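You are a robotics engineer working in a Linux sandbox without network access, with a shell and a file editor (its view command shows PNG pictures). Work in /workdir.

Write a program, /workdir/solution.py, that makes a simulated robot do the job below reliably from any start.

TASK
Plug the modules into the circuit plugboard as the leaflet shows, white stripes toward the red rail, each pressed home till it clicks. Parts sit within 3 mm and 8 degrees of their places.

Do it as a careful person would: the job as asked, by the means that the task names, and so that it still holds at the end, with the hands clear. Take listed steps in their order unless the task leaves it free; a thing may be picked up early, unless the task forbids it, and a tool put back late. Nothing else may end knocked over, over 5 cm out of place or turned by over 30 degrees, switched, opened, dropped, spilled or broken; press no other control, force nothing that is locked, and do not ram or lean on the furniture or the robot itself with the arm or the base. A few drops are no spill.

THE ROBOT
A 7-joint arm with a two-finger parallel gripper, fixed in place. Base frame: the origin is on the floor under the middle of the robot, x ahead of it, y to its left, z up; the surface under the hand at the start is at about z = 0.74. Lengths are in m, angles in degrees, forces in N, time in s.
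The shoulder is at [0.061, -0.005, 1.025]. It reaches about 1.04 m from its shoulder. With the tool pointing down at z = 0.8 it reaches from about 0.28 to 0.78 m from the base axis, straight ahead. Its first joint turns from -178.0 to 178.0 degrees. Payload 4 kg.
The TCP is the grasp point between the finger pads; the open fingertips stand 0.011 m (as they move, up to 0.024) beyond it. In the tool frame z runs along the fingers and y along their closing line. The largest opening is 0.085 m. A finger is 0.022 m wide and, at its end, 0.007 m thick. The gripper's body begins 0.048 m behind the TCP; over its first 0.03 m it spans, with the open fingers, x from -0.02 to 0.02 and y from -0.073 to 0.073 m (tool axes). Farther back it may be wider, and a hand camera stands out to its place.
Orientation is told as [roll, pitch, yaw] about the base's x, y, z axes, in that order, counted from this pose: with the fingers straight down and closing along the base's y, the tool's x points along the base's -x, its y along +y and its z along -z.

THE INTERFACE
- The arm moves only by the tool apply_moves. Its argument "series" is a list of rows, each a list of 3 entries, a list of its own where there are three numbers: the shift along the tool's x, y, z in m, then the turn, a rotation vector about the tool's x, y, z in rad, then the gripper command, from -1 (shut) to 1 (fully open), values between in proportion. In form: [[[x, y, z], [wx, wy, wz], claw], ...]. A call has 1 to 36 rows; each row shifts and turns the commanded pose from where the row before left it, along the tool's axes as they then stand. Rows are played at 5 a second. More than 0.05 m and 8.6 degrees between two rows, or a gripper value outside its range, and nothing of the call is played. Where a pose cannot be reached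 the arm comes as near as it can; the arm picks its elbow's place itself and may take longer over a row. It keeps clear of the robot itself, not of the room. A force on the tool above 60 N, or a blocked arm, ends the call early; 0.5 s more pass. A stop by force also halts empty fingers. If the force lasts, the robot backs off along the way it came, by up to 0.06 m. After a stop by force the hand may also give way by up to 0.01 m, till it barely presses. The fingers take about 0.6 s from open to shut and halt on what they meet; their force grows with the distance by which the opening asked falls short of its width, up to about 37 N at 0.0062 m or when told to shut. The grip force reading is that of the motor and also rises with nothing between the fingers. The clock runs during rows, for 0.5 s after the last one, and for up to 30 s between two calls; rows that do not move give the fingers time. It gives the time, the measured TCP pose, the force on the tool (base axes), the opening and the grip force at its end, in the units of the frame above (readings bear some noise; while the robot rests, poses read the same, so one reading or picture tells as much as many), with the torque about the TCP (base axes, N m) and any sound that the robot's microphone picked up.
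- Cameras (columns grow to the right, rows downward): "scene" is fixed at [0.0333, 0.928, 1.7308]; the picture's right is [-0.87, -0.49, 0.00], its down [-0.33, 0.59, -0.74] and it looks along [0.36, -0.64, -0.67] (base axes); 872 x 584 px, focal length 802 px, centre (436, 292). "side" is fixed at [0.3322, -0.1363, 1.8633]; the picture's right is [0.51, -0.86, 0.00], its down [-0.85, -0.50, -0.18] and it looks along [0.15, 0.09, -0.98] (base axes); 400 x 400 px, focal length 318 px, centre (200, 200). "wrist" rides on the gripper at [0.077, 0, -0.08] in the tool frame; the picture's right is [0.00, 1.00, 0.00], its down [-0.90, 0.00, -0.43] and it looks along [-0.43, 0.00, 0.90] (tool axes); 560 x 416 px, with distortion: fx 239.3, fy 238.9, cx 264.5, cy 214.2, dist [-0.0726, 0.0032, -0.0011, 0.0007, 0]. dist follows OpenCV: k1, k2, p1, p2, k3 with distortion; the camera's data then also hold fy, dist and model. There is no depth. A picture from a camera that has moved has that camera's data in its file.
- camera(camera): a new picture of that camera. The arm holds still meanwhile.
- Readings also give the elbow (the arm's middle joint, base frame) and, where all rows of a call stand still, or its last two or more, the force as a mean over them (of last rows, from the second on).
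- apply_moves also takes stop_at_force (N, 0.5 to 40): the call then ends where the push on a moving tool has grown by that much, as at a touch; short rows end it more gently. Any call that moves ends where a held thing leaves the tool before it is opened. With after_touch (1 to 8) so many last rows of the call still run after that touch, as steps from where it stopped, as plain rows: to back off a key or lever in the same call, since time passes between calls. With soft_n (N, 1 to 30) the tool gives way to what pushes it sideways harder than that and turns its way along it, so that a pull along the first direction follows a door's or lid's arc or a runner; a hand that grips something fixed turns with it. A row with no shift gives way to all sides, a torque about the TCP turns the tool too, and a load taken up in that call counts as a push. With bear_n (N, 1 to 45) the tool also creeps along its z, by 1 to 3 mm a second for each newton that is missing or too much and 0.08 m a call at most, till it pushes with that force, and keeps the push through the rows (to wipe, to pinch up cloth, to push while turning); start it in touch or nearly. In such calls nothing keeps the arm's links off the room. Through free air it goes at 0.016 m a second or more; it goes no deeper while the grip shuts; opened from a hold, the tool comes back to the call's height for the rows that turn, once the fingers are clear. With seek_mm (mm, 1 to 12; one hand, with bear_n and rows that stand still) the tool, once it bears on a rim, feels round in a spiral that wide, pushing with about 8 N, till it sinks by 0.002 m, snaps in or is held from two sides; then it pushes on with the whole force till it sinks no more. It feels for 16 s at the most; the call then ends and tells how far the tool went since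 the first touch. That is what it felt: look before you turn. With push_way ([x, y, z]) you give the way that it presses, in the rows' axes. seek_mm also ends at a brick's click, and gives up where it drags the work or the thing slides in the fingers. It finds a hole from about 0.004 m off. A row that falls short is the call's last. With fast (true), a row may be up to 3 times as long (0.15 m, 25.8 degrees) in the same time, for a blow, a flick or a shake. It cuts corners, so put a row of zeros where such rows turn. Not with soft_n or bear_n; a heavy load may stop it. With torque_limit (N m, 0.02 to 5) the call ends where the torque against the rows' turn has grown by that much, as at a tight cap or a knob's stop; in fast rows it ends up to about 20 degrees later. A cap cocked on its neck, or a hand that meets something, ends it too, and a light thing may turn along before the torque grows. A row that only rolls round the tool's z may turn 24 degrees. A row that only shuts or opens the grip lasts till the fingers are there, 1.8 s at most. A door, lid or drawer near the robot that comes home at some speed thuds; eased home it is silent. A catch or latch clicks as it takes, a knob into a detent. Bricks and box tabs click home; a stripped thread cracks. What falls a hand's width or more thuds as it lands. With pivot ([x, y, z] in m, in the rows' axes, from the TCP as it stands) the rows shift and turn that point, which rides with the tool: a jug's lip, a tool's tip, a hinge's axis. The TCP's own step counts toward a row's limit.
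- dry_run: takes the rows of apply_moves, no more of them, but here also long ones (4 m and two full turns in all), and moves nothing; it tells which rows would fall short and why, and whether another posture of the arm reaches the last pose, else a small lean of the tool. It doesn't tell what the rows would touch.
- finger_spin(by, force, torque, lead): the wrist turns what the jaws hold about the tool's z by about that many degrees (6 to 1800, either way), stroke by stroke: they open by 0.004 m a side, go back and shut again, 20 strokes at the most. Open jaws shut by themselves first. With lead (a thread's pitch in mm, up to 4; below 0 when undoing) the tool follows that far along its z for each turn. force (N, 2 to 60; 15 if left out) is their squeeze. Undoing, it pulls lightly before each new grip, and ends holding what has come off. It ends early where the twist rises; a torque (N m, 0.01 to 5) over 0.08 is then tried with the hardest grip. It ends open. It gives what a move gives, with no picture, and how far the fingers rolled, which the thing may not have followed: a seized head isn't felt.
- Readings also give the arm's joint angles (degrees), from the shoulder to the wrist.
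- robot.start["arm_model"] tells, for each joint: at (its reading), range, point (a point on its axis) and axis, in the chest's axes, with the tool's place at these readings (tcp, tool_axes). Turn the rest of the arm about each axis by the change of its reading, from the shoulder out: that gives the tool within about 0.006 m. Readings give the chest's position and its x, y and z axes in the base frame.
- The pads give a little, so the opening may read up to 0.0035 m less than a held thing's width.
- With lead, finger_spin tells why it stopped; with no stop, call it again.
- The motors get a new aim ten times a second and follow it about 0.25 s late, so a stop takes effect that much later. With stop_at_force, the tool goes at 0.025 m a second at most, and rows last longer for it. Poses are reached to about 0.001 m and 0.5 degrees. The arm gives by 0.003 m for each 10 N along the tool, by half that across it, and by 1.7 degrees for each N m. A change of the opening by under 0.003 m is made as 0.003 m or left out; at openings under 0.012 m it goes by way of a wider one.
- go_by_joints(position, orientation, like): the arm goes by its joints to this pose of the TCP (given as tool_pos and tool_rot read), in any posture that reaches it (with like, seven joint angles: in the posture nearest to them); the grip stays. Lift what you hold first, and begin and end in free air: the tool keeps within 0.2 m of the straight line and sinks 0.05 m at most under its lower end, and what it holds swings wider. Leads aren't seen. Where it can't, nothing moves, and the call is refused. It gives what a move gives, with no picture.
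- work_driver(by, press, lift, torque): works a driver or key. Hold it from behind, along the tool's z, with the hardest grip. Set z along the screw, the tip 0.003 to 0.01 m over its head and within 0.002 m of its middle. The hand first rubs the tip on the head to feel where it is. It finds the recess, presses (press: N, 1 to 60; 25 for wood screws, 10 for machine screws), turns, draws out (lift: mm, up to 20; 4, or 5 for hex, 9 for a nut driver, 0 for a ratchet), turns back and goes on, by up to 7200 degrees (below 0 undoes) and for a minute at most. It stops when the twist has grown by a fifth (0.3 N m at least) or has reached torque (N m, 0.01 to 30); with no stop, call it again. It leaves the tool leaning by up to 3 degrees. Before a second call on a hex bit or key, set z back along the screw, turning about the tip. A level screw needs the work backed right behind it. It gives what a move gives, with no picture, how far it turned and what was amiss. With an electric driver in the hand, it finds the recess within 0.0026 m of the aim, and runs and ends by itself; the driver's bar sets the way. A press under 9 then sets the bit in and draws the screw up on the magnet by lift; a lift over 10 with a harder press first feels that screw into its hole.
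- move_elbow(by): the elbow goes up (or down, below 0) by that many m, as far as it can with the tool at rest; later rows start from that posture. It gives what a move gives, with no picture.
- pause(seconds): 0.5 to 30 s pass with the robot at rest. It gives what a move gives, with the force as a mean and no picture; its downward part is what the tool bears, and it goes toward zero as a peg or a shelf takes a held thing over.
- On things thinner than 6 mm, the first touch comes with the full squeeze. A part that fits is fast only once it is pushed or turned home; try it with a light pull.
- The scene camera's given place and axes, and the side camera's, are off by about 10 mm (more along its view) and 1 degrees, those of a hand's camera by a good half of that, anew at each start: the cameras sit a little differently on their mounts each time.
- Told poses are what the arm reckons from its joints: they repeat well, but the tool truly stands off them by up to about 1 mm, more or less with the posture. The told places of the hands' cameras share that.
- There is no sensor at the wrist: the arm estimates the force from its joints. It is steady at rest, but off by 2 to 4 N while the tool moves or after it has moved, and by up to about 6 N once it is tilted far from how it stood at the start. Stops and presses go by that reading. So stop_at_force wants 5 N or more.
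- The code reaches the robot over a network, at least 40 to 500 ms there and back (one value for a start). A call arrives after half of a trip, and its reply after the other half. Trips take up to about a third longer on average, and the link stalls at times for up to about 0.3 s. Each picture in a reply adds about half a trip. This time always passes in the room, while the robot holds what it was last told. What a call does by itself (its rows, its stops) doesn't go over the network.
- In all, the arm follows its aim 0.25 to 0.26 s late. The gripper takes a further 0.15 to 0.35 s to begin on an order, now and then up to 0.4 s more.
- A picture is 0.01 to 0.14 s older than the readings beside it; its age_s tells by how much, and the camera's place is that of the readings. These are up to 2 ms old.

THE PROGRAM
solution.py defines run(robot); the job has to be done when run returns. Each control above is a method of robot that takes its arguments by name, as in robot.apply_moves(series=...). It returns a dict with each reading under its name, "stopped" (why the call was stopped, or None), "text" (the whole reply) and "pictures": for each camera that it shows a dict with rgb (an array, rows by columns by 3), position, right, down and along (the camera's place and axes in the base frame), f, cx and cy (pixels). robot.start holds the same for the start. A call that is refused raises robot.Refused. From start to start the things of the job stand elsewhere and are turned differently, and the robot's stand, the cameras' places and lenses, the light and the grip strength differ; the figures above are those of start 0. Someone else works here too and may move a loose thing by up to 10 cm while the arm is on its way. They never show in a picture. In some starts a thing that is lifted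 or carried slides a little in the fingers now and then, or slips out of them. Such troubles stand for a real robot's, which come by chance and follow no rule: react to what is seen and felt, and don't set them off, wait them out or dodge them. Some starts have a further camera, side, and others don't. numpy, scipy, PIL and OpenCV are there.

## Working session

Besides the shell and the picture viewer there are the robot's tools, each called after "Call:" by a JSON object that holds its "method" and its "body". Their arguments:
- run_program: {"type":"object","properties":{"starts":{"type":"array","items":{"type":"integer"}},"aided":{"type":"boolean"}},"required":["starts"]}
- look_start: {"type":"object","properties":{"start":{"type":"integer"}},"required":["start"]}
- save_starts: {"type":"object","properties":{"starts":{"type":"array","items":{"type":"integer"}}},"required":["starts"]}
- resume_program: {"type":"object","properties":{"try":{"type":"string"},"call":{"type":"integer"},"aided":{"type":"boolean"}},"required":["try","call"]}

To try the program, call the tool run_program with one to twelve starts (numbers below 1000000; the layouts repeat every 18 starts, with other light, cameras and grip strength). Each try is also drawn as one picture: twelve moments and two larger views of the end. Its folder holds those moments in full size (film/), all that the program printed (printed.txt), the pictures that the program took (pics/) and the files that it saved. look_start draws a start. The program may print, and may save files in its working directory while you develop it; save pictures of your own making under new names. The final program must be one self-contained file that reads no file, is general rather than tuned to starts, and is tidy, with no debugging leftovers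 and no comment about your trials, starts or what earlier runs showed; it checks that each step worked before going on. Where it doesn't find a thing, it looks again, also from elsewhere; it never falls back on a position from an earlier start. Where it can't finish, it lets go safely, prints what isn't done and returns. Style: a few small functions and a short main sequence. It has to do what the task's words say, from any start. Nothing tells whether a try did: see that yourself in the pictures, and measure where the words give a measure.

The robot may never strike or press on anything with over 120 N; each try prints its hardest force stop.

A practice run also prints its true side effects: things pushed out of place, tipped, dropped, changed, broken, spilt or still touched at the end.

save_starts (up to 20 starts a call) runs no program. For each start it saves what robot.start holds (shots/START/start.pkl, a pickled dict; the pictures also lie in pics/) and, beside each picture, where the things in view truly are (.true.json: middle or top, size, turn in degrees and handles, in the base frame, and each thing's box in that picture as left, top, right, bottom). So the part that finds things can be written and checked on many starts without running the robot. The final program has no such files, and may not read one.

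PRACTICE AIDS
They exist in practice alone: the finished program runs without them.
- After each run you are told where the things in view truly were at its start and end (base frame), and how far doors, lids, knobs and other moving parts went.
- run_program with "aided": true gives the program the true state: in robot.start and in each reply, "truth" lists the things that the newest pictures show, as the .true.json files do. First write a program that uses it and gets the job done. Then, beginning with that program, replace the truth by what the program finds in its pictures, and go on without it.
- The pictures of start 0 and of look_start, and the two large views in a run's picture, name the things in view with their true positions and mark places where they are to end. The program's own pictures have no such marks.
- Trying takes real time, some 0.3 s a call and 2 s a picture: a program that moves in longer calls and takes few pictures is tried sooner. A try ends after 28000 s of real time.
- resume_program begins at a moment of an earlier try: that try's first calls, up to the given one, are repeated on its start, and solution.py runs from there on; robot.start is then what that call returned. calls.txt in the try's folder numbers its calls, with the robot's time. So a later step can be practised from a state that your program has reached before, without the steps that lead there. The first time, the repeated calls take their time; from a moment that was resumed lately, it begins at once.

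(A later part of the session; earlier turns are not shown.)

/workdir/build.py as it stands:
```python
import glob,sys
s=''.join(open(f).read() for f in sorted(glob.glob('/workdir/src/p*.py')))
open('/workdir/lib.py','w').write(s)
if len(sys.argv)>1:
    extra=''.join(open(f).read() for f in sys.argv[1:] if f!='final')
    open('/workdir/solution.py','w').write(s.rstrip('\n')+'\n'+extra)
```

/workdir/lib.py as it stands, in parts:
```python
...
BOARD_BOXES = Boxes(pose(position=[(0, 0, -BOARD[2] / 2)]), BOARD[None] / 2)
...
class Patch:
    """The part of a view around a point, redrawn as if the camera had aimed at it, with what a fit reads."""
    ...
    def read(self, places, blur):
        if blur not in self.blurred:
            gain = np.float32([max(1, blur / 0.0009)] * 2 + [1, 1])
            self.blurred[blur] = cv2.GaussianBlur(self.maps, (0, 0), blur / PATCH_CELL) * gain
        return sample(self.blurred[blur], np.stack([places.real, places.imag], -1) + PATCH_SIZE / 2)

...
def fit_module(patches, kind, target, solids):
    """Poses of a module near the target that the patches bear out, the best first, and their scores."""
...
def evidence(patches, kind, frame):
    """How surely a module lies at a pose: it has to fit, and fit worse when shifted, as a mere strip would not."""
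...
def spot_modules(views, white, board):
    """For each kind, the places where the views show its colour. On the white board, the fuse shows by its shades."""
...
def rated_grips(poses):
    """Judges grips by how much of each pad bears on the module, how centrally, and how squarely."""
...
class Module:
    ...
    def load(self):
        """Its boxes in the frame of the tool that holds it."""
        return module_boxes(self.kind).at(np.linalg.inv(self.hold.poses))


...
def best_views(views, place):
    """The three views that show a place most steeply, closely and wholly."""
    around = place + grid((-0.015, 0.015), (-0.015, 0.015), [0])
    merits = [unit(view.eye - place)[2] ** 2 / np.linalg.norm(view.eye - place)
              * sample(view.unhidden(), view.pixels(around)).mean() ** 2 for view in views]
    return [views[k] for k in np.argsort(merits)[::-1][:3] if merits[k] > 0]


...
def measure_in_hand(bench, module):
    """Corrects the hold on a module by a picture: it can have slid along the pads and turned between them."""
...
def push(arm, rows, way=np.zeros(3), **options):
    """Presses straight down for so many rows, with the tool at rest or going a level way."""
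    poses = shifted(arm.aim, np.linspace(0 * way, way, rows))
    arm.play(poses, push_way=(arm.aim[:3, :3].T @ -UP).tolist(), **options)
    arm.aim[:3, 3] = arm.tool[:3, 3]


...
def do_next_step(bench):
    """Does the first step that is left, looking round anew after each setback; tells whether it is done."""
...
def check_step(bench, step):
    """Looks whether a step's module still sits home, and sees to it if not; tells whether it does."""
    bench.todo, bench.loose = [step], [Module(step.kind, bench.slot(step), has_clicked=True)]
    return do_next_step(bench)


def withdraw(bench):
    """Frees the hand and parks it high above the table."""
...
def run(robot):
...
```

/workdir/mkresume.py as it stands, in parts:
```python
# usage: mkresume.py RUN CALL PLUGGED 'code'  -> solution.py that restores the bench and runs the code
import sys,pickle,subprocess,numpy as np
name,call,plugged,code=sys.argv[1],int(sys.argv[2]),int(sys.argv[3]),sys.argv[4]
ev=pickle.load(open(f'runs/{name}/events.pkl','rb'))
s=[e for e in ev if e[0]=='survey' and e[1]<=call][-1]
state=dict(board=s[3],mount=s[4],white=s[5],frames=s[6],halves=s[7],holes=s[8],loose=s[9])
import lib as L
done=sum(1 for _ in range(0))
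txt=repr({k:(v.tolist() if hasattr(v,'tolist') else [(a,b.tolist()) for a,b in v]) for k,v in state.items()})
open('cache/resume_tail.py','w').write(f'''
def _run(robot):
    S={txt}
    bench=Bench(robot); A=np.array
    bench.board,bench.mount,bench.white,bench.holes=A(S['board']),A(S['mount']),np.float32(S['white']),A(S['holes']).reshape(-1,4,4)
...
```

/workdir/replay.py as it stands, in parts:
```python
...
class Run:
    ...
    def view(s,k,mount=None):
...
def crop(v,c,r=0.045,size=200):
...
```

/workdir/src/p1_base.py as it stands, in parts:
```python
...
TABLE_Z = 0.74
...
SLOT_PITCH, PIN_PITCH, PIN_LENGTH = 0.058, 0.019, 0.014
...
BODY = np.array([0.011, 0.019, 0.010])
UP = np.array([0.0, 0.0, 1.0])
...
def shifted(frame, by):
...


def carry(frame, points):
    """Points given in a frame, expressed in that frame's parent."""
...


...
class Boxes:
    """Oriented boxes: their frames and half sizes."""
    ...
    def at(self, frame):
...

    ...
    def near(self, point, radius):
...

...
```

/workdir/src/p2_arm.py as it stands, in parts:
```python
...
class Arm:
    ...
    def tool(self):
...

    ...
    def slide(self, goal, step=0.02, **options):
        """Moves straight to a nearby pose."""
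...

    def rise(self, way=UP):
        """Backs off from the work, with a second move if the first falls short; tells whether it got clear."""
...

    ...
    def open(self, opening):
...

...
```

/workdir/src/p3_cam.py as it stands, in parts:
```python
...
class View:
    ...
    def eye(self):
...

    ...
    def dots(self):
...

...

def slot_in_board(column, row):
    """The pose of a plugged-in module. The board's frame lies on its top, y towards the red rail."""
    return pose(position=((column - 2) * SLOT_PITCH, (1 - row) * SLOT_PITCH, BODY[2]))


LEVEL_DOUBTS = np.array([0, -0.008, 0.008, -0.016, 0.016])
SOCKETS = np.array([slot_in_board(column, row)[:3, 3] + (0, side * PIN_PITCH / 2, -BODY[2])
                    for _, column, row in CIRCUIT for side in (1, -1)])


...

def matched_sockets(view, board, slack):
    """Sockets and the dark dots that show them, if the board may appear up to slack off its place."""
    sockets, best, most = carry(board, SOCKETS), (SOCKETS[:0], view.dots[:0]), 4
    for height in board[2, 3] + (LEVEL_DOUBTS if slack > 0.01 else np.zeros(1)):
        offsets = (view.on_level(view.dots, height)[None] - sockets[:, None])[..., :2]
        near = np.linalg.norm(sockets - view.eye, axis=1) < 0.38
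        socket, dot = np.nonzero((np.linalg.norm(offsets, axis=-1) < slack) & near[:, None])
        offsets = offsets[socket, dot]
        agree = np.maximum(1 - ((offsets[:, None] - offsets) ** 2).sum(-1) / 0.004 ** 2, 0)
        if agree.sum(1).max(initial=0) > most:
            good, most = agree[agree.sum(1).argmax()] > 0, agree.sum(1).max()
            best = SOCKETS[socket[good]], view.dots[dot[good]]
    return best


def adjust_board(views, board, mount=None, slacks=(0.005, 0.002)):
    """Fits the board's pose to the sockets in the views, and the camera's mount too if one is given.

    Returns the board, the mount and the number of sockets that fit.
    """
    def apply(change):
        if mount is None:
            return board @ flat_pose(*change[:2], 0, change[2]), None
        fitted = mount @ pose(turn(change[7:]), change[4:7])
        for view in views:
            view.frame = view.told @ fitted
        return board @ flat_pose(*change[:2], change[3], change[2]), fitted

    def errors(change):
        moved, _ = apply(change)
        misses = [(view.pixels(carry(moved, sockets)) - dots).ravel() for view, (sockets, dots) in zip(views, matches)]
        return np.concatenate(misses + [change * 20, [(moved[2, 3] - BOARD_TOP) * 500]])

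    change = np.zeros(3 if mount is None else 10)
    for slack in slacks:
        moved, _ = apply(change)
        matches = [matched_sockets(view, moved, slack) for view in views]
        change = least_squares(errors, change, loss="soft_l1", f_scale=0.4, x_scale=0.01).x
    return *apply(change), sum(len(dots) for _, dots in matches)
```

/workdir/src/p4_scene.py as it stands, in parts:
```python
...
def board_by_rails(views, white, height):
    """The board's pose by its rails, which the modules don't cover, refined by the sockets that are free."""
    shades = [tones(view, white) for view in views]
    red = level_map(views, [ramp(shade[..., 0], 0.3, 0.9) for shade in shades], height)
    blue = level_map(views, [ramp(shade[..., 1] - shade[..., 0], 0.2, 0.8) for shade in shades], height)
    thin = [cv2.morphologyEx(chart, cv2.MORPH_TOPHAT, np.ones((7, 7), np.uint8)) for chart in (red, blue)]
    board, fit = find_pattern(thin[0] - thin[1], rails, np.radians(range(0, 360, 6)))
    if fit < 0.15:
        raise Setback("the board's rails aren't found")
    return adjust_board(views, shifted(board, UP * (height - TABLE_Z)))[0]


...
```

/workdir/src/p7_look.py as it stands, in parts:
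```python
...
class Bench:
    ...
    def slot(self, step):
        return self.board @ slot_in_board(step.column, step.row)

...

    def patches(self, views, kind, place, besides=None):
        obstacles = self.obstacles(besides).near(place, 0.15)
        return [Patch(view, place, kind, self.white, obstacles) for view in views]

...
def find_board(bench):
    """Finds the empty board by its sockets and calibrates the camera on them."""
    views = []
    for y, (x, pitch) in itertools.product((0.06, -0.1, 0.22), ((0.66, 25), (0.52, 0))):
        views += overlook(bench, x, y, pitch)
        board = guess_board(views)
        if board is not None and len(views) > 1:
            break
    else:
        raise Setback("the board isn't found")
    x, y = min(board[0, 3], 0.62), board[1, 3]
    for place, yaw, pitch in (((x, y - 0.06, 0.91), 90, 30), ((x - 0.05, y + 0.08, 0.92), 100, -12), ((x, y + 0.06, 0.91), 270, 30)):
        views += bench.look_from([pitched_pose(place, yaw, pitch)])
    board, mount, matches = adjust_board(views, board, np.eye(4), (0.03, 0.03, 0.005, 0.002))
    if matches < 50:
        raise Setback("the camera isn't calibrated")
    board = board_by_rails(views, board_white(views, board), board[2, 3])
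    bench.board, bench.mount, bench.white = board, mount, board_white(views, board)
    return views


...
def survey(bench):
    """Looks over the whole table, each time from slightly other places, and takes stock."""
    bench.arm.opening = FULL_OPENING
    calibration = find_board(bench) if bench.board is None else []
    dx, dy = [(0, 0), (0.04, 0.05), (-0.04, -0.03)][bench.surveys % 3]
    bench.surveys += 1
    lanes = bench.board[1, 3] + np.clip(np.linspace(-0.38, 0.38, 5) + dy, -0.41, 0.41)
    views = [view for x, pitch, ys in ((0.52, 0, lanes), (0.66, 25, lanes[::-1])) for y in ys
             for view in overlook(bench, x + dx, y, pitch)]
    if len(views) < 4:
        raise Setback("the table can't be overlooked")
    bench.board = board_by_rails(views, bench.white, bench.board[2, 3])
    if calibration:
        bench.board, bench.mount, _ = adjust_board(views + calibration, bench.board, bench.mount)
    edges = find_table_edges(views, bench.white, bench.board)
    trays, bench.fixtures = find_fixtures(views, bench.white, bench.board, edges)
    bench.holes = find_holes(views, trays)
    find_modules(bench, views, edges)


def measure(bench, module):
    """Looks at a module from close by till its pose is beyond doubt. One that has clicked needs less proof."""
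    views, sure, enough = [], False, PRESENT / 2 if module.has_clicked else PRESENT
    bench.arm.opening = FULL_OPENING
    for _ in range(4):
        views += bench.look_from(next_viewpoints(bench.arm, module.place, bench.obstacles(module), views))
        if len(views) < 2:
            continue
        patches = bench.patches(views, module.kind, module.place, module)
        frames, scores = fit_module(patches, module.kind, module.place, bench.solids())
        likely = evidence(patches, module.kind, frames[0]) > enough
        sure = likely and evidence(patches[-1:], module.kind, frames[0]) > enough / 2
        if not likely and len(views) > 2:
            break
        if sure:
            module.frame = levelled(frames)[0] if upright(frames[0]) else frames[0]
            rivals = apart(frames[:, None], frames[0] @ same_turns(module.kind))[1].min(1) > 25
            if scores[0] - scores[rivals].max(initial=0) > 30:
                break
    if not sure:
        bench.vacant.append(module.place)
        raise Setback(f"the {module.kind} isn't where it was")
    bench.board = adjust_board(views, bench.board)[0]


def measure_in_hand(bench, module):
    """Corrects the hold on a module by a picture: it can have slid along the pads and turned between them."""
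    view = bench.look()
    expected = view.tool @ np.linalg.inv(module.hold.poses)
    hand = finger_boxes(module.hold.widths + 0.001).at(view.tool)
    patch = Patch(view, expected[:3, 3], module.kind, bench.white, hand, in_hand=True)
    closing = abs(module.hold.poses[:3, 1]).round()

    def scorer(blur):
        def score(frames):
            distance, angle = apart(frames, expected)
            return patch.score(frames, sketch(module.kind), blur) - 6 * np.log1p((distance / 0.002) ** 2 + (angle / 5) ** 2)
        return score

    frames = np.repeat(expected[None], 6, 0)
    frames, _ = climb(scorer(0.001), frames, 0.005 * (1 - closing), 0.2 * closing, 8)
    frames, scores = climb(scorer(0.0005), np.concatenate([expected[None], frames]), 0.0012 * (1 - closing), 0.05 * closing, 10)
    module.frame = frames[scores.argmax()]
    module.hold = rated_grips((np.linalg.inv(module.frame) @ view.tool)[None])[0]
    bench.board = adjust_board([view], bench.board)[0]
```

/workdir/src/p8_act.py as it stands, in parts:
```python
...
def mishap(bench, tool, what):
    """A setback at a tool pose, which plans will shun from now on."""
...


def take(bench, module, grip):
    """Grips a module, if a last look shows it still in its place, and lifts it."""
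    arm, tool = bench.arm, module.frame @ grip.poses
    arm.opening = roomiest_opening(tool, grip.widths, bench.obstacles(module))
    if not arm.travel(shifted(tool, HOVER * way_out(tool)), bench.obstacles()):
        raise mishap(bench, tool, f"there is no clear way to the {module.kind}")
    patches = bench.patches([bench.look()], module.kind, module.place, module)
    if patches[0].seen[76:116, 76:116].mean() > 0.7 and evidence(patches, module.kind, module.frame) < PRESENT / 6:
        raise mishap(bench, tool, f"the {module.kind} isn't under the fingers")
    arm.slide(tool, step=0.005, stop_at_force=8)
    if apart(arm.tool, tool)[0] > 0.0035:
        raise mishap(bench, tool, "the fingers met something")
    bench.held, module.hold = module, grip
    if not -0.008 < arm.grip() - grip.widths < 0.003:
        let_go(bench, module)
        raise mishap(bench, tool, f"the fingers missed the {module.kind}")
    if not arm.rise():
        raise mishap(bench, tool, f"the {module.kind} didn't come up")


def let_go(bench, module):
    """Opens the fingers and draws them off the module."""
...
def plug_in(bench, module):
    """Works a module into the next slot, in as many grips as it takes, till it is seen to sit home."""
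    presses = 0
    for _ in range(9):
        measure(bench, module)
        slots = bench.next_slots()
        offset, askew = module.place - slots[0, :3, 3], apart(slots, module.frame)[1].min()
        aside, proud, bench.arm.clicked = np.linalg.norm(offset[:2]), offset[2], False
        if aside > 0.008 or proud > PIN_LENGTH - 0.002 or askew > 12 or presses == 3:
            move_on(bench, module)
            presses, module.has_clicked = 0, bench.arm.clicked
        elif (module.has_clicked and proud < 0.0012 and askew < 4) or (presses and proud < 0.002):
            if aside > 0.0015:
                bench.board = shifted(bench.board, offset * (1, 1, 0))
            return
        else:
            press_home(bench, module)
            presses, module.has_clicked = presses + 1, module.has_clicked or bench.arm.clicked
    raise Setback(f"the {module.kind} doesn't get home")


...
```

```bash
cd /workdir && cat > ed.py <<'E'
def edit(path, *pairs):
    s=open(path).read()
    for a,b in pairs:
        assert s.count(a)==1,(path,a,s.count(a))
        s=s.replace(a,b)
    open(path,'w').write(s)
E
python3 - <<'E'
from ed import edit
edit('src/p3_cam.py',
('''LEVEL_DOUBTS = np.array([0, -0.008, 0.008, -0.016, 0.016])
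SOCKETS = np.array([slot_in_board(column, row)[:3, 3] + (0, side * PIN_PITCH / 2, -BODY[2])
                    for _, column, row in CIRCUIT for side in (1, -1)])
''','''def sockets_of(steps):
    return np.array([slot_in_board(step)[:3, 3] + (0, side * PIN_PITCH / 2, -BODY[2])
                     for step in steps for side in (1, -1)])


SOCKETS = sockets_of(CIRCUIT)
LEVEL_DOUBTS = np.array([0, -0.008, 0.008, -0.016, 0.016])
'''),
("def slot_in_board(column, row):","def slot_in_board(step):"),
("((column - 2) * SLOT_PITCH, (1 - row) * SLOT_PITCH, BODY[2])","((step.column - 2) * SLOT_PITCH, (1 - step.row) * SLOT_PITCH, BODY[2])"),
("def matched_sockets(view, board, slack):","def matched_sockets(view, board, sockets, slack):"),
('''    sockets, best, most = carry(board, SOCKETS), (SOCKETS[:0], view.dots[:0]), 4
''','''    places, best, most = carry(board, sockets), (sockets[:0], view.dots[:0]), MOST
'''),
("[None] - sockets[:, None])[..., :2]\n        near = np.linalg.norm(sockets - view.eye","[None] - places[:, None])[..., :2]\n        near = np.linalg.norm(places - view.eye"),
("best = SOCKETS[socket[good]]","best = sockets[socket[good]]"),
("def adjust_board(views, board, mount=None, slacks=(0.005, 0.002)):\n    \"\"\"Fits the board's pose to the sockets in the views,","def adjust_board(views, board, sockets, mount=None, slacks=(0.009, 0.002)):\n    \"\"\"Fits the board's pose to its free sockets in the views,"),
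("carry(moved, sockets)) - dots).ravel() for view, (sockets, dots) in","carry(moved, seen)) - dots).ravel() for view, (seen, dots) in"),
("matched_sockets(view, moved, slack)","matched_sockets(view, moved, sockets, slack)"),
)
edit('src/p4_scene.py',
('''"""The board's pose by its rails, which the modules don't cover, refined by the sockets that are free."""''','''"""The board's pose by its rails, which the modules never cover."""'''),
("    return adjust_board(views, shifted(board, UP * (height - TABLE_Z)))[0]","    return shifted(board, UP * (height - TABLE_Z))"))
edit('src/p7_look.py',
("slot_in_board(step.column, step.row)","slot_in_board(step)"),
("adjust_board(views, board, np.eye(4), (0.03","adjust_board(views, board, SOCKETS, np.eye(4), (0.03"),
('''    if calibration:
        bench.board, bench.mount, _ = adjust_board(views + calibration, bench.board, bench.mount)
''','''    if calibration:
        bench.board, bench.mount, _ = adjust_board(views + calibration, bench.board, SOCKETS, bench.mount)
    bench.track_board(views)
'''),
("    bench.board = adjust_board(views, bench.board)[0]","    bench.track_board(views)"),
("    bench.board = adjust_board([view], bench.board)[0]","    bench.track_board([view])"),
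('''    def patches(self''','''    def track_board(self, views):
        self.board = adjust_board(views, self.board, sockets_of(self.todo))[0]

    def patches(self'''))
edit('src/p8_act.py',
("aside > 0.008 or","aside > 0.015 or"),
('''    if not arm.rise():
        raise mishap(bench, tool, f"the {module.kind} didn't come up")
''','''    if not arm.rise() or arm.state["ft_force"][2] < -9:
        arm.slide(tool, step=0.004, stop_at_force=20)
        let_go(bench, module)
        raise mishap(bench, tool, f"the {module.kind} doesn't come free")
'''))
E
python3 build.py; cat > t54.py <<'E'
from replay import *
import re,multiprocessing as mp
def job(name):
    cv2.setNumThreads(1)
    try: R=Run(name); log=open(R.dir+'/log.txt').read()
    except Exception: return []
    if len(R.files)<len(R.pics) or not R.pics: return []
    steps=[(int(a),int(b)) for a,b in re.findall(r'plug_in call (\d+) =+ step (\d+)',log)]
    out=[]; rng=np.random.default_rng(0)
    for e in R.ev:
        if e[0] not in('measure','hand') or e[2] not in R.pics: continue
        st=[b for a,b in steps if a<e[1]][-1]
        if st<9 and rng.random()<0.7: continue
        T=[t for t in R.pics[e[2]][6] if t['name']=='circuit plugboard']
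        if not T or T[0]['centre'][2]>0.756: continue
        B=e[6].copy(); t=np.array(T[0]['centre'][:2])
        if np.linalg.norm(B[:2,3]-t)>0.01: continue
        slot=L.slot_in_board(L.CIRCUIT[st-1]); 
        views=[R.view(k) for k in ([e[2]] if e[0]=='hand' else [e[2]-1,e[2]])]
        a=rng.random()*6.28; row=[]
        for most in(4,2.5,1.5):
            L.MOST=most
            for d in(0,0.006):
                B0=L.shifted(B,(d*np.cos(a),d*np.sin(a),0))
                B1,_,n=L.adjust_board(views,B0,L.sockets_of(L.CIRCUIT[st-1:]))
                row+=[np.linalg.norm((B1@slot-B@slot)[:2,3])*1e3 if n else -1]
        out.append((name,e[1],e[0],st,np.linalg.norm(B[:2,3]-t)*1e3,*row))
    return out
if __name__=='__main__':
    names=[d.split('/')[1] for d in sorted(glob.glob('runs/018*')+glob.glob('runs/021*'))]
    with mp.Pool(2) as p: rows=sum(p.map(job,names),[])
    pickle.dump(rows,open('cache/t54.pkl','wb'))
    A=np.array([r[3:] for r in rows]); np.set_printoptions(suppress=True,precision=1,linewidth=200)
    for lo,hi in((1,8),(9,11),(12,12),(13,13),(14,14)):
        S=A[(A[:,0]>=lo)&(A[:,0]<=hi)]; print(lo,hi,len(S),'matched',(S[:,2:]>=0).sum(0),'moved>1.5',(S[:,2:]>1.5).sum(0))
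    for r,a in zip(rows,A):
        if a[2:].max()>2: print(r[:3],a)
E
time OMP_NUM_THREADS=1 python3 t54.py
```

```text
1 8 204 matched [148 147 158 157 164 163] moved>1.5 [1 0 2 1 2 1]
9 11 355 matched [145 140 201 193 222 215] moved>1.5 [ 6  1 15  7 16  9]
12 12 94 matched [ 7  7 45 45 60 60] moved>1.5 [0 0 3 3 5 5]
13 13 75 matched [ 0  0 21 21 42 41] moved>1.5 [0 0 1 1 4 4]
14 14 92 matched [0 0 0 0 1 1] moved>1.5 [0 0 0 0 0 0]
('018_start47', 534, 'measure') [12.   1.  -1.  -1.   2.6  2.6  2.6  2.6]
('018_start47', 560, 'measure') [13.   1.  -1.  -1.  -1.  -1.   2.6  2.6]
('018_start52', 345, 'hand') [10.   0.4 -1.  -1.   2.5  2.5  2.5  2.5]
('021_start43', 163, 'hand') [ 3.   3.3 -1.  -1.   2.9  2.9  2.9  2.9]
('021_start44', 395, 'hand') [10.   0.4 -1.  -1.   2.6  2.6  2.6  2.6]
('021_start44', 473, 'hand') [12.   1.3 -1.  -1.   2.2  2.2  2.2  2.2]
('021_start44', 484, 'measure') [12.   1.3 -1.  -1.  -1.  -1.   3.5  3.5]
('021_start44', 511, 'measure') [13.   1.3 -1.  -1.   3.5  3.5  3.5  3.5]
('021_start50', 284, 'hand') [ 7.   5.8  5.8 -1.   5.8 -1.   5.8 -1. ]
('021_start64', 454, 'measure') [11.   5.9  7.2 -1.   7.2 -1.   7.2 -1. ]
('021_start64', 463, 'hand') [11.   5.9  7.3 -1.   7.3  7.3  7.3  7.3]
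('021_start64', 467, 'hand') [11.   5.9 -1.  -1.   7.  -1.   7.  -1. ]
('021_start64', 471, 'hand') [11.   5.9  7.2 -1.   7.2 13.5  7.2 13.5]
('021_start64', 475, 'hand') [11.   5.9 -1.  -1.   7.3 -1.   7.3 -1. ]
('021_start64', 479, 'hand') [11.   5.9  7.5 -1.   7.5 -1.   7.5 -1. ]
('021_start64', 483, 'hand') [11.   5.9 -1.  -1.   7.6 -1.   7.6 -1. ]
('021_start64', 487, 'hand') [11.   5.9  7.2  7.2  7.2  7.2  7.2  7.2]
('021_start64', 491, 'hand') [11.   5.9 -1.  -1.   7.2 -1.   7.2 -1. ]
('021_start64', 495, 'hand') [11.   5.9  7.2 -1.   7.2 -1.   7.2 -1. ]
('021_start64', 499, 'hand') [11.   5.9 -1.  -1.   7.4 -1.   7.4 13.5]
real	0m46.092s
user	1m27.385s
sys	0m2.787s
```

```bash
cd /workdir && python3 - <<'E'
from ed import edit
edit('src/p3_cam.py',
('''    places, best, most = carry(board, sockets), (sockets[:0], view.dots[:0]), MOST
    for height in board[2, 3] + (LEVEL_DOUBTS if slack > 0.01 else np.zeros(1)):''','''    doubts, most = (LEVEL_DOUBTS, 4) if slack > 0.01 else (LEVEL_DOUBTS[:1], 2.5)
    places, best = carry(board, sockets), (sockets[:0], view.dots[:0])
    for height in board[2, 3] + doubts:'''))
E
python3 build.py; cat > t55.py <<'E'
import pickle,subprocess
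ev=pickle.load(open('runs/021_start64/events.pkl','rb'))
e=[e for e in ev if e[0]=='hand' and e[1]==442][0]
code=f'''
arm=bench.arm; arm.shut=True
bench.board=A({e[6].tolist()})
module=Module("link",A({e[4].tolist()}),rated_grips(A([{e[5].tolist()}]))[0]); bench.held=module; bench.loose=[module]
push(arm,3,bear_n=42,seek_mm=4); print("seek",arm.tool[:3,3],arm.tool[:3,2],arm.state["ft_force"])
if arm.state["ft_force"][2] > 15: push(arm, 20, bear_n=8, soft_n=3)
print("eased",arm.tool[:3,3],arm.tool[:3,2],arm.state["ft_force"])
measure_in_hand(bench,module); let_go(bench,module); print("up",arm.tool[:3,3],arm.tool[:3,2],arm.state["ft_force"])
do_next_step(bench)
print(all(do_next_step(bench) for _ in range(3)) and all(check_step(bench, step) for step in CIRCUIT[::-1]))
withdraw(bench)'''
subprocess.run(['python3','mkresume.py','021_start64','444','10',code])
E
python3 t55.py
```

```text
(no output)
```

Call:
{"method": "resume_program", "body": {"try": "021_start64", "call": 444, "aided": true}}

```text
start 64: the program ran to its end; ended at 939 s after 218 calls; force stops 1, the hardest at 67 N; side effects: none; picture: runs/023_start64/film.png
truly, at the start (base frame, m): circuit plugboard middle [0.599, 0.077, 0.755], turned -89.0 degrees; fuse module middle [0.597, 0.508, 0.764], turned 73.0 degrees; link module middle [0.584, -0.136, 0.76], turned 90.0 degrees; link module middle [0.665, -0.185, 0.765], turned -90.0 degrees; blue resistor module middle [0.534, 0.393, 0.766], turned -90.0 degrees; red lamp module middle [0.543, 0.25, 0.756], turned -87.0 degrees; diode module middle [0.534, 0.458, 0.766], turned -90.0 degrees; beige resistor module middle [0.496, -0.108, 0.752], turned 71.0 degrees; yellow lamp module middle [0.534, 0.328, 0.769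], turned -90.0 degrees; link module middle [0.566, -0.365, 0.76], turned 90.0 degrees; beige resistor module middle [0.666, 0.511, 0.76], turned -90.0 degrees; green lamp module middle [0.625, -0.368, 0.76], turned -90.0 degrees; diode module middle [0.525, -0.315, 0.766], turned -90.0 degrees; blue resistor module middle [0.525, -0.25, 0.766], turned -90.0 degrees; orange lamp module middle [0.604, 0.393, 0.769], turned -90.0 degrees; right module tray middle [0.615, -0.25, 0.75], turned -90.0 degrees
truly, at the end (base frame, m): circuit plugboard middle [0.598, 0.074, 0.755], turned -89.0 degrees; fuse module middle [0.655, 0.191, 0.775], turned 91.0 degrees; link module middle [0.657, 0.017, 0.774], turned 91.0 degrees; link module middle [0.598, 0.19, 0.774], turned -89.0 degrees; blue resistor module middle [0.6, -0.042, 0.775], turned 91.0 degrees; red lamp module middle [0.54, 0.132, 0.778], turned -89.0 degrees; diode module middle [0.658, -0.041, 0.775], turned -89.0 degrees; beige resistor module middle [0.599, 0.016, 0.775], turned -89.0 degrees; yellow lamp module middle [0.541, 0.074, 0.778], turned -89.0 degrees; link module middle [0.656, 0.133, 0.774], turned -89.0 degrees; beige resistor module middle [0.599, 0.074, 0.775], turned -89.0 degrees; green lamp module middle [0.541, 0.016, 0.778], turned -89.0 degrees; diode module middle [0.657, 0.075, 0.775], turned -89.0 degrees; blue resistor module middle [0.598, 0.132, 0.775], turned -89.0 degrees; orange lamp module middle [0.542, -0.042, 0.778], turned -89.0 degrees; left module tray middle [0.624, 0.394, 0.75], turned -90.0 degrees
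seek [ 0.6576 -0.0049  0.8014] [-0.0141  0.8979 -0.4399] [2.7, 10.2, 7.7]
eased [ 0.6576 -0.0049  0.8014] [-0.0141  0.8979 -0.4399] [2.7, 10.2, 7.7]
up [ 0.6578 -0.0047  0.836 ] [-0.0159  0.8877 -0.4602] [3.7, -1.6, 0.1]
True
```

```bash
cd /workdir; python3 summ.py runs/023_start64; head -12 runs/023_start64/log.txt | cut -c1-220; grep "off slot" runs/023_start64/log.txt | tail -14 | sed 's/.*cpu/cpu/' | cut -c1-170
```

```text
## runs/023_start64
 NOSNAP h
11.link c5 t695: m91(z1.7) PRESS+snap m90
  survey calls 23-53 pics 6-15 cpu 13.5 board [0.5983 0.0744 0.7696] -89.4 boxes 21 holes 11 modules 3/3
12.orange c53 t743: m89 T22 >slot h snap m92
13.blue c79 t794: m81 T22 >slot h(-3,2,1°) snap m102
14.diode c105 t834: m114 T22 >slot h snap m104
14.diode c131 t871: m110
13.blue c137 t875: m99
12.orange c143 t880: m88
11.link c149 t884: m100
10.beige c155 t888: m89
9.green c161 t892: m102
8.diode c167 t896: m112
7.beige c173 t902: m84
6.yellow c179 t906: m104
5.link c185 t910: m62
4.blue c191 t916: m98
3.red c197 t920: m108
2.fuse c203 t924: m64
1.link c209 t929: m99
  end 218 calls 61 pics 938.7 s, cpu 34
    1 t690 3 {'bear_n': 42, 'seek_mm': 4} [ 0.6576 -0.0049  0.8014] F [2.7, 10.2, 7.7] gap 0.038 39.5   [-0.0005, -0.0024, -0.0016]
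measure_in_hand calls 1-2 pics 1-1 cpu 0.1 slid [-0.3  0.   0.6] 0.3 board moved [0. 0. 0.] [0.6573 0.0167 0.7863] yaw -89 tilt 2 ERR [ 0.3  1.9 -3.2] -0 -3
    3 t692 2 {} [ 0.6576 -0.005   0.8023] F [2.1, -0.2, -0.2] gap 0.0429 0.0   
    5 t695 2 {} [ 0.6578 -0.0047  0.836 ] F [3.7, -1.6, 0.1] gap 0.0429 0.1   
plug_in call 5 ======== step 11 link t=695
measure calls 5-11 pics 2-3 cpu 0.9 link [0.6571 0.0172 0.7813] yaw -90 tilt 0 ERR [ 0.1  0.2 -1.2] -1 0 ev [95, 91] off slot [0.5 0.  1.7]
press_home call 11 PRESS
    14 t706 7 {'stop_at_force': 6} [0.6568 0.017  0.8162] F [0.8, 0.4, 2.4] gap 0.0127 0.2 stopped in row 7: the force on the tool changed by as much as was asked; the commanded pose now lies on the ro  
    15 t710 20 {'bear_n': 45, 'soft_n': 3} [0.657  0.0161 0.8139] F [0.7, -0.1, 44.6] gap 0.014 3.6  snap 
    16 t715 20 {'bear_n': 2, 'soft_n': 3} [0.6503 0.0161 0.8143] F [0.5, 0.9, 2.7] gap 0.0127 0.2   
    19 t718 2 {} [0.6552 0.0172 0.8307] F [1.1, -0.6, 1.2] gap 0.0853 0.1   
measure calls 17-23 pics 4-5 cpu 1.0 link [0.6569 0.0171 0.7796] yaw -88 tilt 0 ERR [-0.1  0.1  0.1] 1 0 ev [90, 95] off slot [0.1 0.2 0. ]
cpu 0.8 diode [ 0.6577 -0.0408  0.7796] yaw -90 tilt 0 ERR [-0.3  0.2 -0.4] -1 0 ev [112, 110] off slot [0.5 0.  0. ]
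cpu 0.8 blue resistor [ 0.5994 -0.0409  0.7795] yaw -88 tilt 0 ERR [-0.6  1.1 -0.5] 1 0 ev [99, 105] off slot [ 0.2  0.2 -0.1]
cpu 0.8 orange lamp [ 0.5415 -0.042   0.7797] yaw -90 tilt 0 ERR [-0.5  0.  -0.3] -1 0 ev [95, 88] off slot [ 0.3 -0.5  0.1]
cpu 0.8 link [0.6569 0.0175 0.7796] yaw -90 tilt 0 ERR [-0.1  0.5  0.1] -1 0 ev [100, 104] off slot [ 0.   0.3 -0. ]
cpu 0.8 beige resistor [0.5989 0.0169 0.7796] yaw -89 tilt 0 ERR [-0.1  0.9 -0.4] -0 0 ev [94, 89] off slot [ 0.1 -0.  -0. ]
cpu 0.8 green lamp [0.5409 0.0165 0.7794] yaw -89 tilt 0 ERR [-0.1  0.5 -0.6] 0 0 ev [105, 102] off slot [ 0.  -0.1 -0.1]
cpu 0.8 diode [0.6565 0.0756 0.7793] yaw -89 tilt 0 ERR [-0.5  0.6 -0.7] -0 0 ev [114, 112] off slot [-0.   0.3 -0.3]
cpu 0.8 beige resistor [0.5983 0.0748 0.7797] yaw -89 tilt 0 ERR [-0.7  0.8 -0.3] 0 0 ev [84, 97] off slot [-0.2 -0.1  0.1]
cpu 0.8 yellow lamp [0.5405 0.0746 0.7793] yaw -89 tilt 0 ERR [-0.5  0.6 -0.7] -0 0 ev [108, 104] off slot [-0.1  0.1 -0.3]
cpu 0.8 link [0.6558 0.1335 0.7795] yaw -89 tilt 0 ERR [-0.2  0.5  0. ] -0 0 ev [89, 62] off slot [-0.4  0.3 -0. ]
cpu 0.8 blue resistor [0.5977 0.1327 0.7788] yaw 91 tilt 0 ERR [-0.3  0.7 -1.2] -0 0 ev [98, 112] off slot [-0.4 -0.2 -0.7]
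cpu 0.8 red lamp [0.54   0.1327 0.7796] yaw -89 tilt 0 ERR [ 0.   0.7 -0.4] -0 0 ev [109, 108] off slot [-0.1  0.1 -0. ]
cpu 0.7 fuse [0.6552 0.1913 0.78  ] yaw 90 tilt 0 ERR [ 0.2  0.3 -0. ] -1 0 ev [66, 64] off slot [-0.6  0.1  0.4]
cpu 0.7 link [0.5973 0.191  0.7795] yaw -89 tilt 0 ERR [-0.7  1.  -0. ] 0 0 ev [99, 100] off slot [-0.5  0.1 -0.1]
```

```bash
cd /workdir && sed -i 's/^push(arm,3,bear_n=42,seek_mm=4); print/print/; s/^print(all(do_next.*$/pass/' t55.py && python3 t55.py && tail -12 solution.py | cut -c1-160
```

```text
    bench.arm.opening=robot.start['finger_gap']
    
    arm=bench.arm; arm.shut=True
    bench.board=A([[0.010873118569661704, 0.9999408858990451, 0.0, 0.5988555563142075], [-0.9999408858990452, 0.010873118569661699, 0.0, 0.0763137182650802], [0
    module=Module("link",A([[0.01335660005776231, 0.999908605739658, 0.0020931800376709194, 0.6577898575066297], [-0.9991577480828333, 0.01326528306745084, 0.03
    print("seek",arm.tool[:3,3],arm.tool[:3,2],arm.state["ft_force"])
    if arm.state["ft_force"][2] > 15: push(arm, 20, bear_n=8, soft_n=3)
    print("eased",arm.tool[:3,3],arm.tool[:3,2],arm.state["ft_force"])
    measure_in_hand(bench,module); let_go(bench,module); print("up",arm.tool[:3,3],arm.tool[:3,2],arm.state["ft_force"])
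    do_next_step(bench)
    pass
    withdraw(bench)
```

Call:
{"method": "resume_program", "body": {"try": "021_start64", "call": 446, "aided": true}}

```text
start 64: the program ran to its end; ended at 728 s after 25 calls; force stops 0; side effects: none; picture: runs/024_start64/film.png
truly, at the start (base frame, m): circuit plugboard middle [0.599, 0.077, 0.755], turned -89.0 degrees; fuse module middle [0.597, 0.508, 0.764], turned 73.0 degrees; link module middle [0.584, -0.136, 0.76], turned 90.0 degrees; link module middle [0.665, -0.185, 0.765], turned -90.0 degrees; blue resistor module middle [0.534, 0.393, 0.766], turned -90.0 degrees; red lamp module middle [0.543, 0.25, 0.756], turned -87.0 degrees; diode module middle [0.534, 0.458, 0.766], turned -90.0 degrees; beige resistor module middle [0.496, -0.108, 0.752], turned 71.0 degrees; yellow lamp module middle [0.534, 0.328, 0.769], turned -90.0 degrees; link module middle [0.566, -0.365, 0.76], turned 90.0 degrees; beige resistor module middle [0.666, 0.511, 0.76], turned -90.0 degrees; green lamp module middle [0.625, -0.368, 0.76], turned -90.0 degrees; diode module middle [0.525, -0.315, 0.766], turned -90.0 degrees; blue resistor module middle [0.525, -0.25, 0.766], turned -90.0 degrees; orange lamp module middle [0.604, 0.393, 0.769], turned -90.0 degrees; right module tray middle [0.615, -0.25, 0.75], turned -90.0 degrees
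truly, at the end (base frame, m): circuit plugboard middle [0.598, 0.075, 0.755], turned -89.0 degrees; fuse module middle [0.655, 0.192, 0.775], turned 91.0 degrees; link module middle [0.657, 0.017, 0.774], turned 91.0 degrees; link module middle [0.597, 0.191, 0.774], turned -89.0 degrees; blue resistor module middle [0.534, 0.393, 0.766], turned -90.0 degrees; red lamp module middle [0.54, 0.132, 0.778], turned -89.0 degrees; diode module middle [0.534, 0.458, 0.766], turned -90.0 degrees; beige resistor module middle [0.599, 0.017, 0.775], turned -89.0 degrees; yellow lamp module middle [0.54, 0.074, 0.778], turned -89.0 degrees; link module middle [0.656, 0.134, 0.774], turned -89.0 degrees; beige resistor module middle [0.598, 0.075, 0.775], turned -89.0 degrees; green lamp module middle [0.541, 0.016, 0.778], turned -89.0 degrees; diode module middle [0.656, 0.076, 0.775], turned -89.0 degrees; blue resistor module middle [0.598, 0.133, 0.775], turned -89.0 degrees; orange lamp module middle [0.604, 0.393, 0.769], turned -90.0 degrees; right module tray middle [0.615, -0.25, 0.75], turned -90.0 degrees
seek [ 0.6572 -0.0058  0.7936] [-0.0095  0.9516 -0.3073] [4.2, -5.5, 39.2]
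eased [ 0.6552 -0.0024  0.7965] [ 0.0379  0.9062 -0.4211] [3.1, -0.4, 8.8]
up [ 0.6534 -0.0034  0.8266] [ 0.0496  0.902  -0.4288] [2.3, -1.1, 0.4]
```

```bash
cd /workdir; for s in 38 43 53; do python3 summ.py runs/021_start$s | grep -B1 -A2 -E "SETBACK|survey" | cut -c1-200; done; cat > t56.py <<'E'
from replay import *
import sys
# for each survey: which true loose modules were missed, which found ones are phantoms
for name in sys.argv[1:]:
    R=Run(name)
    for e in R.surveys:
        T={}
        for k in range(max(1,e[2]-9),e[2]+1):
            for t in R.pics[k][6]:
                if t['name'].endswith('module'): T[(t['name'],tuple(np.round(t['centre'],2)))]=t
        B=e[3]; S=np.array([(B@L.slot_in_board(s))[:3,3] for s in L.CIRCUIT])
        T=[t for t in T.values() if np.linalg.norm(S-t['centre'],axis=1).min()>0.009]
        miss=[(t['name'][:-7],t['centre'],t.get('tilt')) for t in T if not any(k+' module'==t['name'] and np.linalg.norm(f[:3,3]-t['centre'])<0.015 for k,f in e[9])]
        ph=[(k,f[:3,3].round(3).tolist()) for k,f in e[9] if not any(k+' module'==t['name'] and np.linalg.norm(f[:3,3]-t['centre'])<0.015 for t in T)]
        if miss or ph: print(name,e[1],e[2],'MISS',miss,'PHANTOM',ph)
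E
python3 t56.py $(ls runs | grep -E "^(018|021)")
```

```text
## runs/021_start38
  survey calls 0-45 pics 1-15 cpu 74.7 board [0.6834 0.0242 0.7699] -94.7 boxes 21 holes 8 modules 14/14
1.link c45 t51: m101 T22 >slot h snap m92
2.fuse c71 t118: m94 T22 >slot h snap m65
--
10.beige c328 t528:
    SETBACK in measure call 337 pic 81: the beige resistor isn't where it was [2, 22]
  survey calls 338-368 pics 82-91 cpu 103.8 board [0.6831 0.0242 0.7699] -94.7 boxes 21 holes 14 modules 5/5
10.beige c368 t568: m70 T38L42 >slotL50 h(-0,1,6°) snap m89
11.link c395 t650: m55(n3) T22(ev29) >table90 m73(n3) T22L40 >trayL50 h NOSNAP h m89 T22 >slot h snap m92
## runs/021_start43
  survey calls 0-45 pics 1-15 cpu 48.0 board [0.602  0.0678 0.7698] -91.3 boxes 21 holes 6 modules 14/14
1.link c45 t59: m90 T22 >slot h snap m78
2.fuse c71 t130: m86 T22 >slot h snap m53
3.red c97 t175: m90 T38L25 >table122L28
    SETBACK in put call 111 pic 30: the arm didn't get through (stopped in row 12: the held thing left the tool; the commanded pose is now the measured one) []
  survey calls 114-144 pics 31-40 cpu 32.2 board [0.602  0.0679 0.7698] -91.2 boxes 21 holes 8 modules 11/12
3.red c144 t244: m94 T38L40 >slotL50 h NOSNAP h m104(E1.9)(z3.3) PRESS+snap m95
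4.blue c183 t359: m93 T22 >slot h snap m89
--
9.green c350 t681: m91(n4) T38L36 >table122L38 m95 T38L50 >slotL40 h snap m86
  survey calls 401-431 pics 97-106 cpu 13.8 board [0.6016 0.0653 0.7698] -91.1 boxes 21 holes 10 modules 5/5
10.beige c431 t813: m89(n4) T22 >slot h snap m89(n3)
11.link c466 t888: m93 T38 >table90 m79 T38L30 >slotL60 h(-3,2,3°)
    SETBACK in put call 501 pic 122: the arm didn't get through (stopped in row 18: the held thing left the tool; the commanded pose is now the measured one) []
  survey calls 504-534 pics 123-132 cpu 34.2 board [0.6014 0.0652 0.7698] -91.0 boxes 21 holes 11 modules 4/4
11.link c534 t996: m86 T38L30 >slotL60 h(-4,2,2°) NOSNAP h m93(z5.6) PRESS+snap m76
12.orange c573 t1104: m91 T22 >slot h(-2,8,1°) snap m94
## runs/021_start53
  survey calls 0-45 pics 1-15 cpu 47.1 board [0.691  0.067  0.7702] -90.0 boxes 21 holes 9 modules 13/14
1.link c45 t52: m98 T22 >slot h snap m83
2.fuse c71 t118: m88 T42f6.6L26 >table90 m93 T38L30 >slotL60 h(1,0,6°) snap m55
--
12.orange c624 t1111: m102 T38 >slot h snap m92
  survey calls 651-681 pics 153-162 cpu 7.4 board [0.6897 0.0667 0.7702] -90.0 boxes 21 holes 13 modules 2/2
13.blue c681 t1189: m100 T22 >slot h snap m90
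14.diode c707 t1246: m94 T38L30 >trayL60 h h m96 T22 >slot h snap m96
018_start41 407 99 MISS [('link', [0.449, -0.149, 0.758], 167)] PHANTOM [('link', [0.851, -0.553, 0.786])]
018_start49 45 15 MISS [('link', [0.836, -0.181, 0.759], 148)] PHANTOM [('link', [0.79, -0.482, 0.79])]
021_start38 45 15 MISS [('beige resistor', [0.442, -0.42, 0.751], 90)] PHANTOM [('beige resistor', [0.803, -0.39, 0.763])]
021_start43 144 40 MISS [('beige resistor', [0.525, -0.185, 0.766], 0)] PHANTOM []
021_start53 45 15 MISS [('blue resistor', [0.575, 0.39, 0.766], 0)] PHANTOM []
021_start56 45 15 MISS [('link', [0.655, -0.15, 0.759], 90)] PHANTOM []
021_start56 387 94 MISS [('link', [0.655, -0.149, 0.759], 90)] PHANTOM [('link', [0.832, -0.552, 0.784])]
021_start56 427 107 MISS [('link', [0.655, -0.149, 0.759], 90)] PHANTOM [('link', [0.827, -0.471, 0.763])]
021_start56 467 120 MISS [('link', [0.655, -0.149, 0.759], 90)] PHANTOM []
021_start56 689 173 MISS [('fuse', [0.747, 0.133, 0.775], 0), ('link', [0.69, 0.138, 0.774], 0), ('link', [0.742, 0.075, 0.775], 0), ('blue resistor', [0.685, 0.081, 0.775], 0), ('red lamp', [0.627, 0.086, 0.778], 0), ('beige resistor', [0.674, -0.035, 0.775], 0), ('yellow lamp', [0.622, 0.028, 0.778], 0), ('link', [0.732, -0.04, 0.774], 0), ('beige resistor', [0.679, 0.023, 0.775], 0), ('green lamp', [0.616, -0.03, 0.778], 0), ('diode', [0.737, 0.018, 0.775], 0), ('orange lamp', [0.611, -0.087, 0.778], 0)] PHANTOM []
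021_start56 795 199 MISS [('fuse', [0.747, 0.133, 0.775], 0), ('link', [0.69, 0.139, 0.774], 0), ('link', [0.741, 0.075, 0.775], 0), ('red lamp', [0.626, 0.087, 0.778], 0), ('diode', [0.568, 0.47, 0.756], 90), ('beige resistor', [0.673, -0.035, 0.775], 0), ('yellow lamp', [0.621, 0.029, 0.778], 0), ('link', [0.73, -0.04, 0.774], 0), ('beige resistor', [0.678, 0.023, 0.775], 0), ('green lamp', [0.615, -0.029, 0.778], 0), ('blue resistor', [0.409, 0.029, 0.751], 90), ('orange lamp', [0.609, -0.086, 0.778], 1)] PHANTOM []
021_start56 890 225 MISS [('fuse', [0.669, 0.146, 0.775], 0), ('link', [0.611, 0.152, 0.774], 0), ('link', [0.663, 0.088, 0.775], 0), ('blue resistor', [0.606, 0.094, 0.775], 0), ('red lamp', [0.548, 0.1, 0.778], 0), ('diode', [0.568, 0.47, 0.756], 90), ('beige resistor', [0.594, -0.022, 0.775], 0), ('yellow lamp', [0.542, 0.042, 0.778], 0), ('link', [0.652, -0.027, 0.774], 0), ('beige resistor', [0.6, 0.036, 0.775], 0), ('green lamp', [0.536, -0.016, 0.778], 0), ('blue resistor', [0.409, 0.029, 0.751], 90), ('orange lamp', [0.53, -0.073, 0.778], 0)] PHANTOM []
```

```bash
cd /workdir && cat > t57.py <<'E'
from replay import *
import sys
cases=[('021_start56',1,'link',(0.655,-0.149,0.759)),('021_start56',3,'link',(0.655,-0.149,0.759)),('021_start43',1,'beige resistor',(0.525,-0.185,0.768)),('021_start53',0,'blue resistor',(0.575,0.39,0.768)),('021_start38',0,'beige resistor',(0.442,-0.42,0.751)),('018_start41',1,'link',(0.449,-0.149,0.755))]
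rows=[]
for name,si,kind,p in cases:
    R=Run(name); e=R.surveys[si]; p=np.array(p); views=[R.view(k,e[4]) for k in range(e[2]-9,e[2]+1)]
    spots=L.spot_modules(views,e[5],e[3])[kind]
    d=[np.linalg.norm((s-p)[:2]) for s in spots]; k=int(np.argmin(d))
    solids=L.Boxes(e[6],e[7])+L.BOARD_BOXES.at(e[3])
    bv=L.best_views(views,spots[k])
    P=[L.Patch(v,spots[k],kind,e[5],solids.near(spots[k],0.15)) for v in bv]
    F,S=L.fit_module(P,kind,spots[k],solids)
    P2=[L.Patch(v,p,kind,e[5],solids.near(p,0.15)) for v in bv]
    F2,S2=L.fit_module(P2,kind,p,solids)
    print(name,si,kind,'rank',k,'of',len(spots),'dist',round(d[k],3),spots[k].round(3),'fit',F[0][:3,3].round(3),'ev',round(L.evidence(P,kind,F[0])),[round(L.evidence([q],kind,F[0])) for q in P],'| from truth',F2[0][:3,3].round(3),round(L.evidence(P2,kind,F2[0])),[round(L.evidence([q],kind,F2[0])) for q in P2])
    ims=[crop(v,p) for v in bv]+[cv2.cvtColor(cv2.resize(np.uint8(np.clip(q.maps[...,2]*200+100,0,255)),(200,200)),cv2.COLOR_GRAY2BGR) for q in P2]
    rows.append(np.hstack(ims))
cv2.imwrite('v/a.png',np.vstack(rows))
E
python3 t57.py
```

```text
021_start56 1 link rank 0 of 98 dist 0.006 [ 0.66  -0.152  0.762] fit [ 0.646 -0.141  0.76 ] ev 3 [1, -2, 0] | from truth [ 0.658 -0.145  0.759] 47 [35, 45, 50]
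021_start56 3 link rank 1 of 138 dist 0.003 [ 0.656 -0.152  0.752] fit [ 0.651 -0.159  0.75 ] ev 3 [-4, -4, 0] | from truth [ 0.649 -0.14   0.766] 8 [8, 2, 6]
021_start43 1 beige resistor rank 61 of 300 dist 0.004 [ 0.528 -0.188  0.771] fit [ 0.525 -0.185  0.77 ] ev 23 [21, 11, 23] | from truth [ 0.525 -0.185  0.77 ] 23 [21, 11, 30]
021_start53 0 blue resistor rank 2 of 91 dist 0.004 [0.572 0.392 0.752] fit [0.575 0.39  0.77 ] ev 67 [76, 32, 40] | from truth [0.575 0.39  0.77 ] 79 [78, 54, 69]
021_start38 0 beige resistor rank 29 of 182 dist 0.008 [ 0.44  -0.412  0.752] fit [ 0.438 -0.419  0.751] ev 33 [45, 49, 5] | from truth [ 0.438 -0.418  0.751] 33 [45, 50, 5]
018_start41 1 link rank 44 of 146 dist 0.006 [ 0.444 -0.152  0.752] fit [ 0.448 -0.148  0.752] ev 38 [28, 41, 27] | from truth [ 0.448 -0.148  0.752] 38 [26, 43, 27]
```

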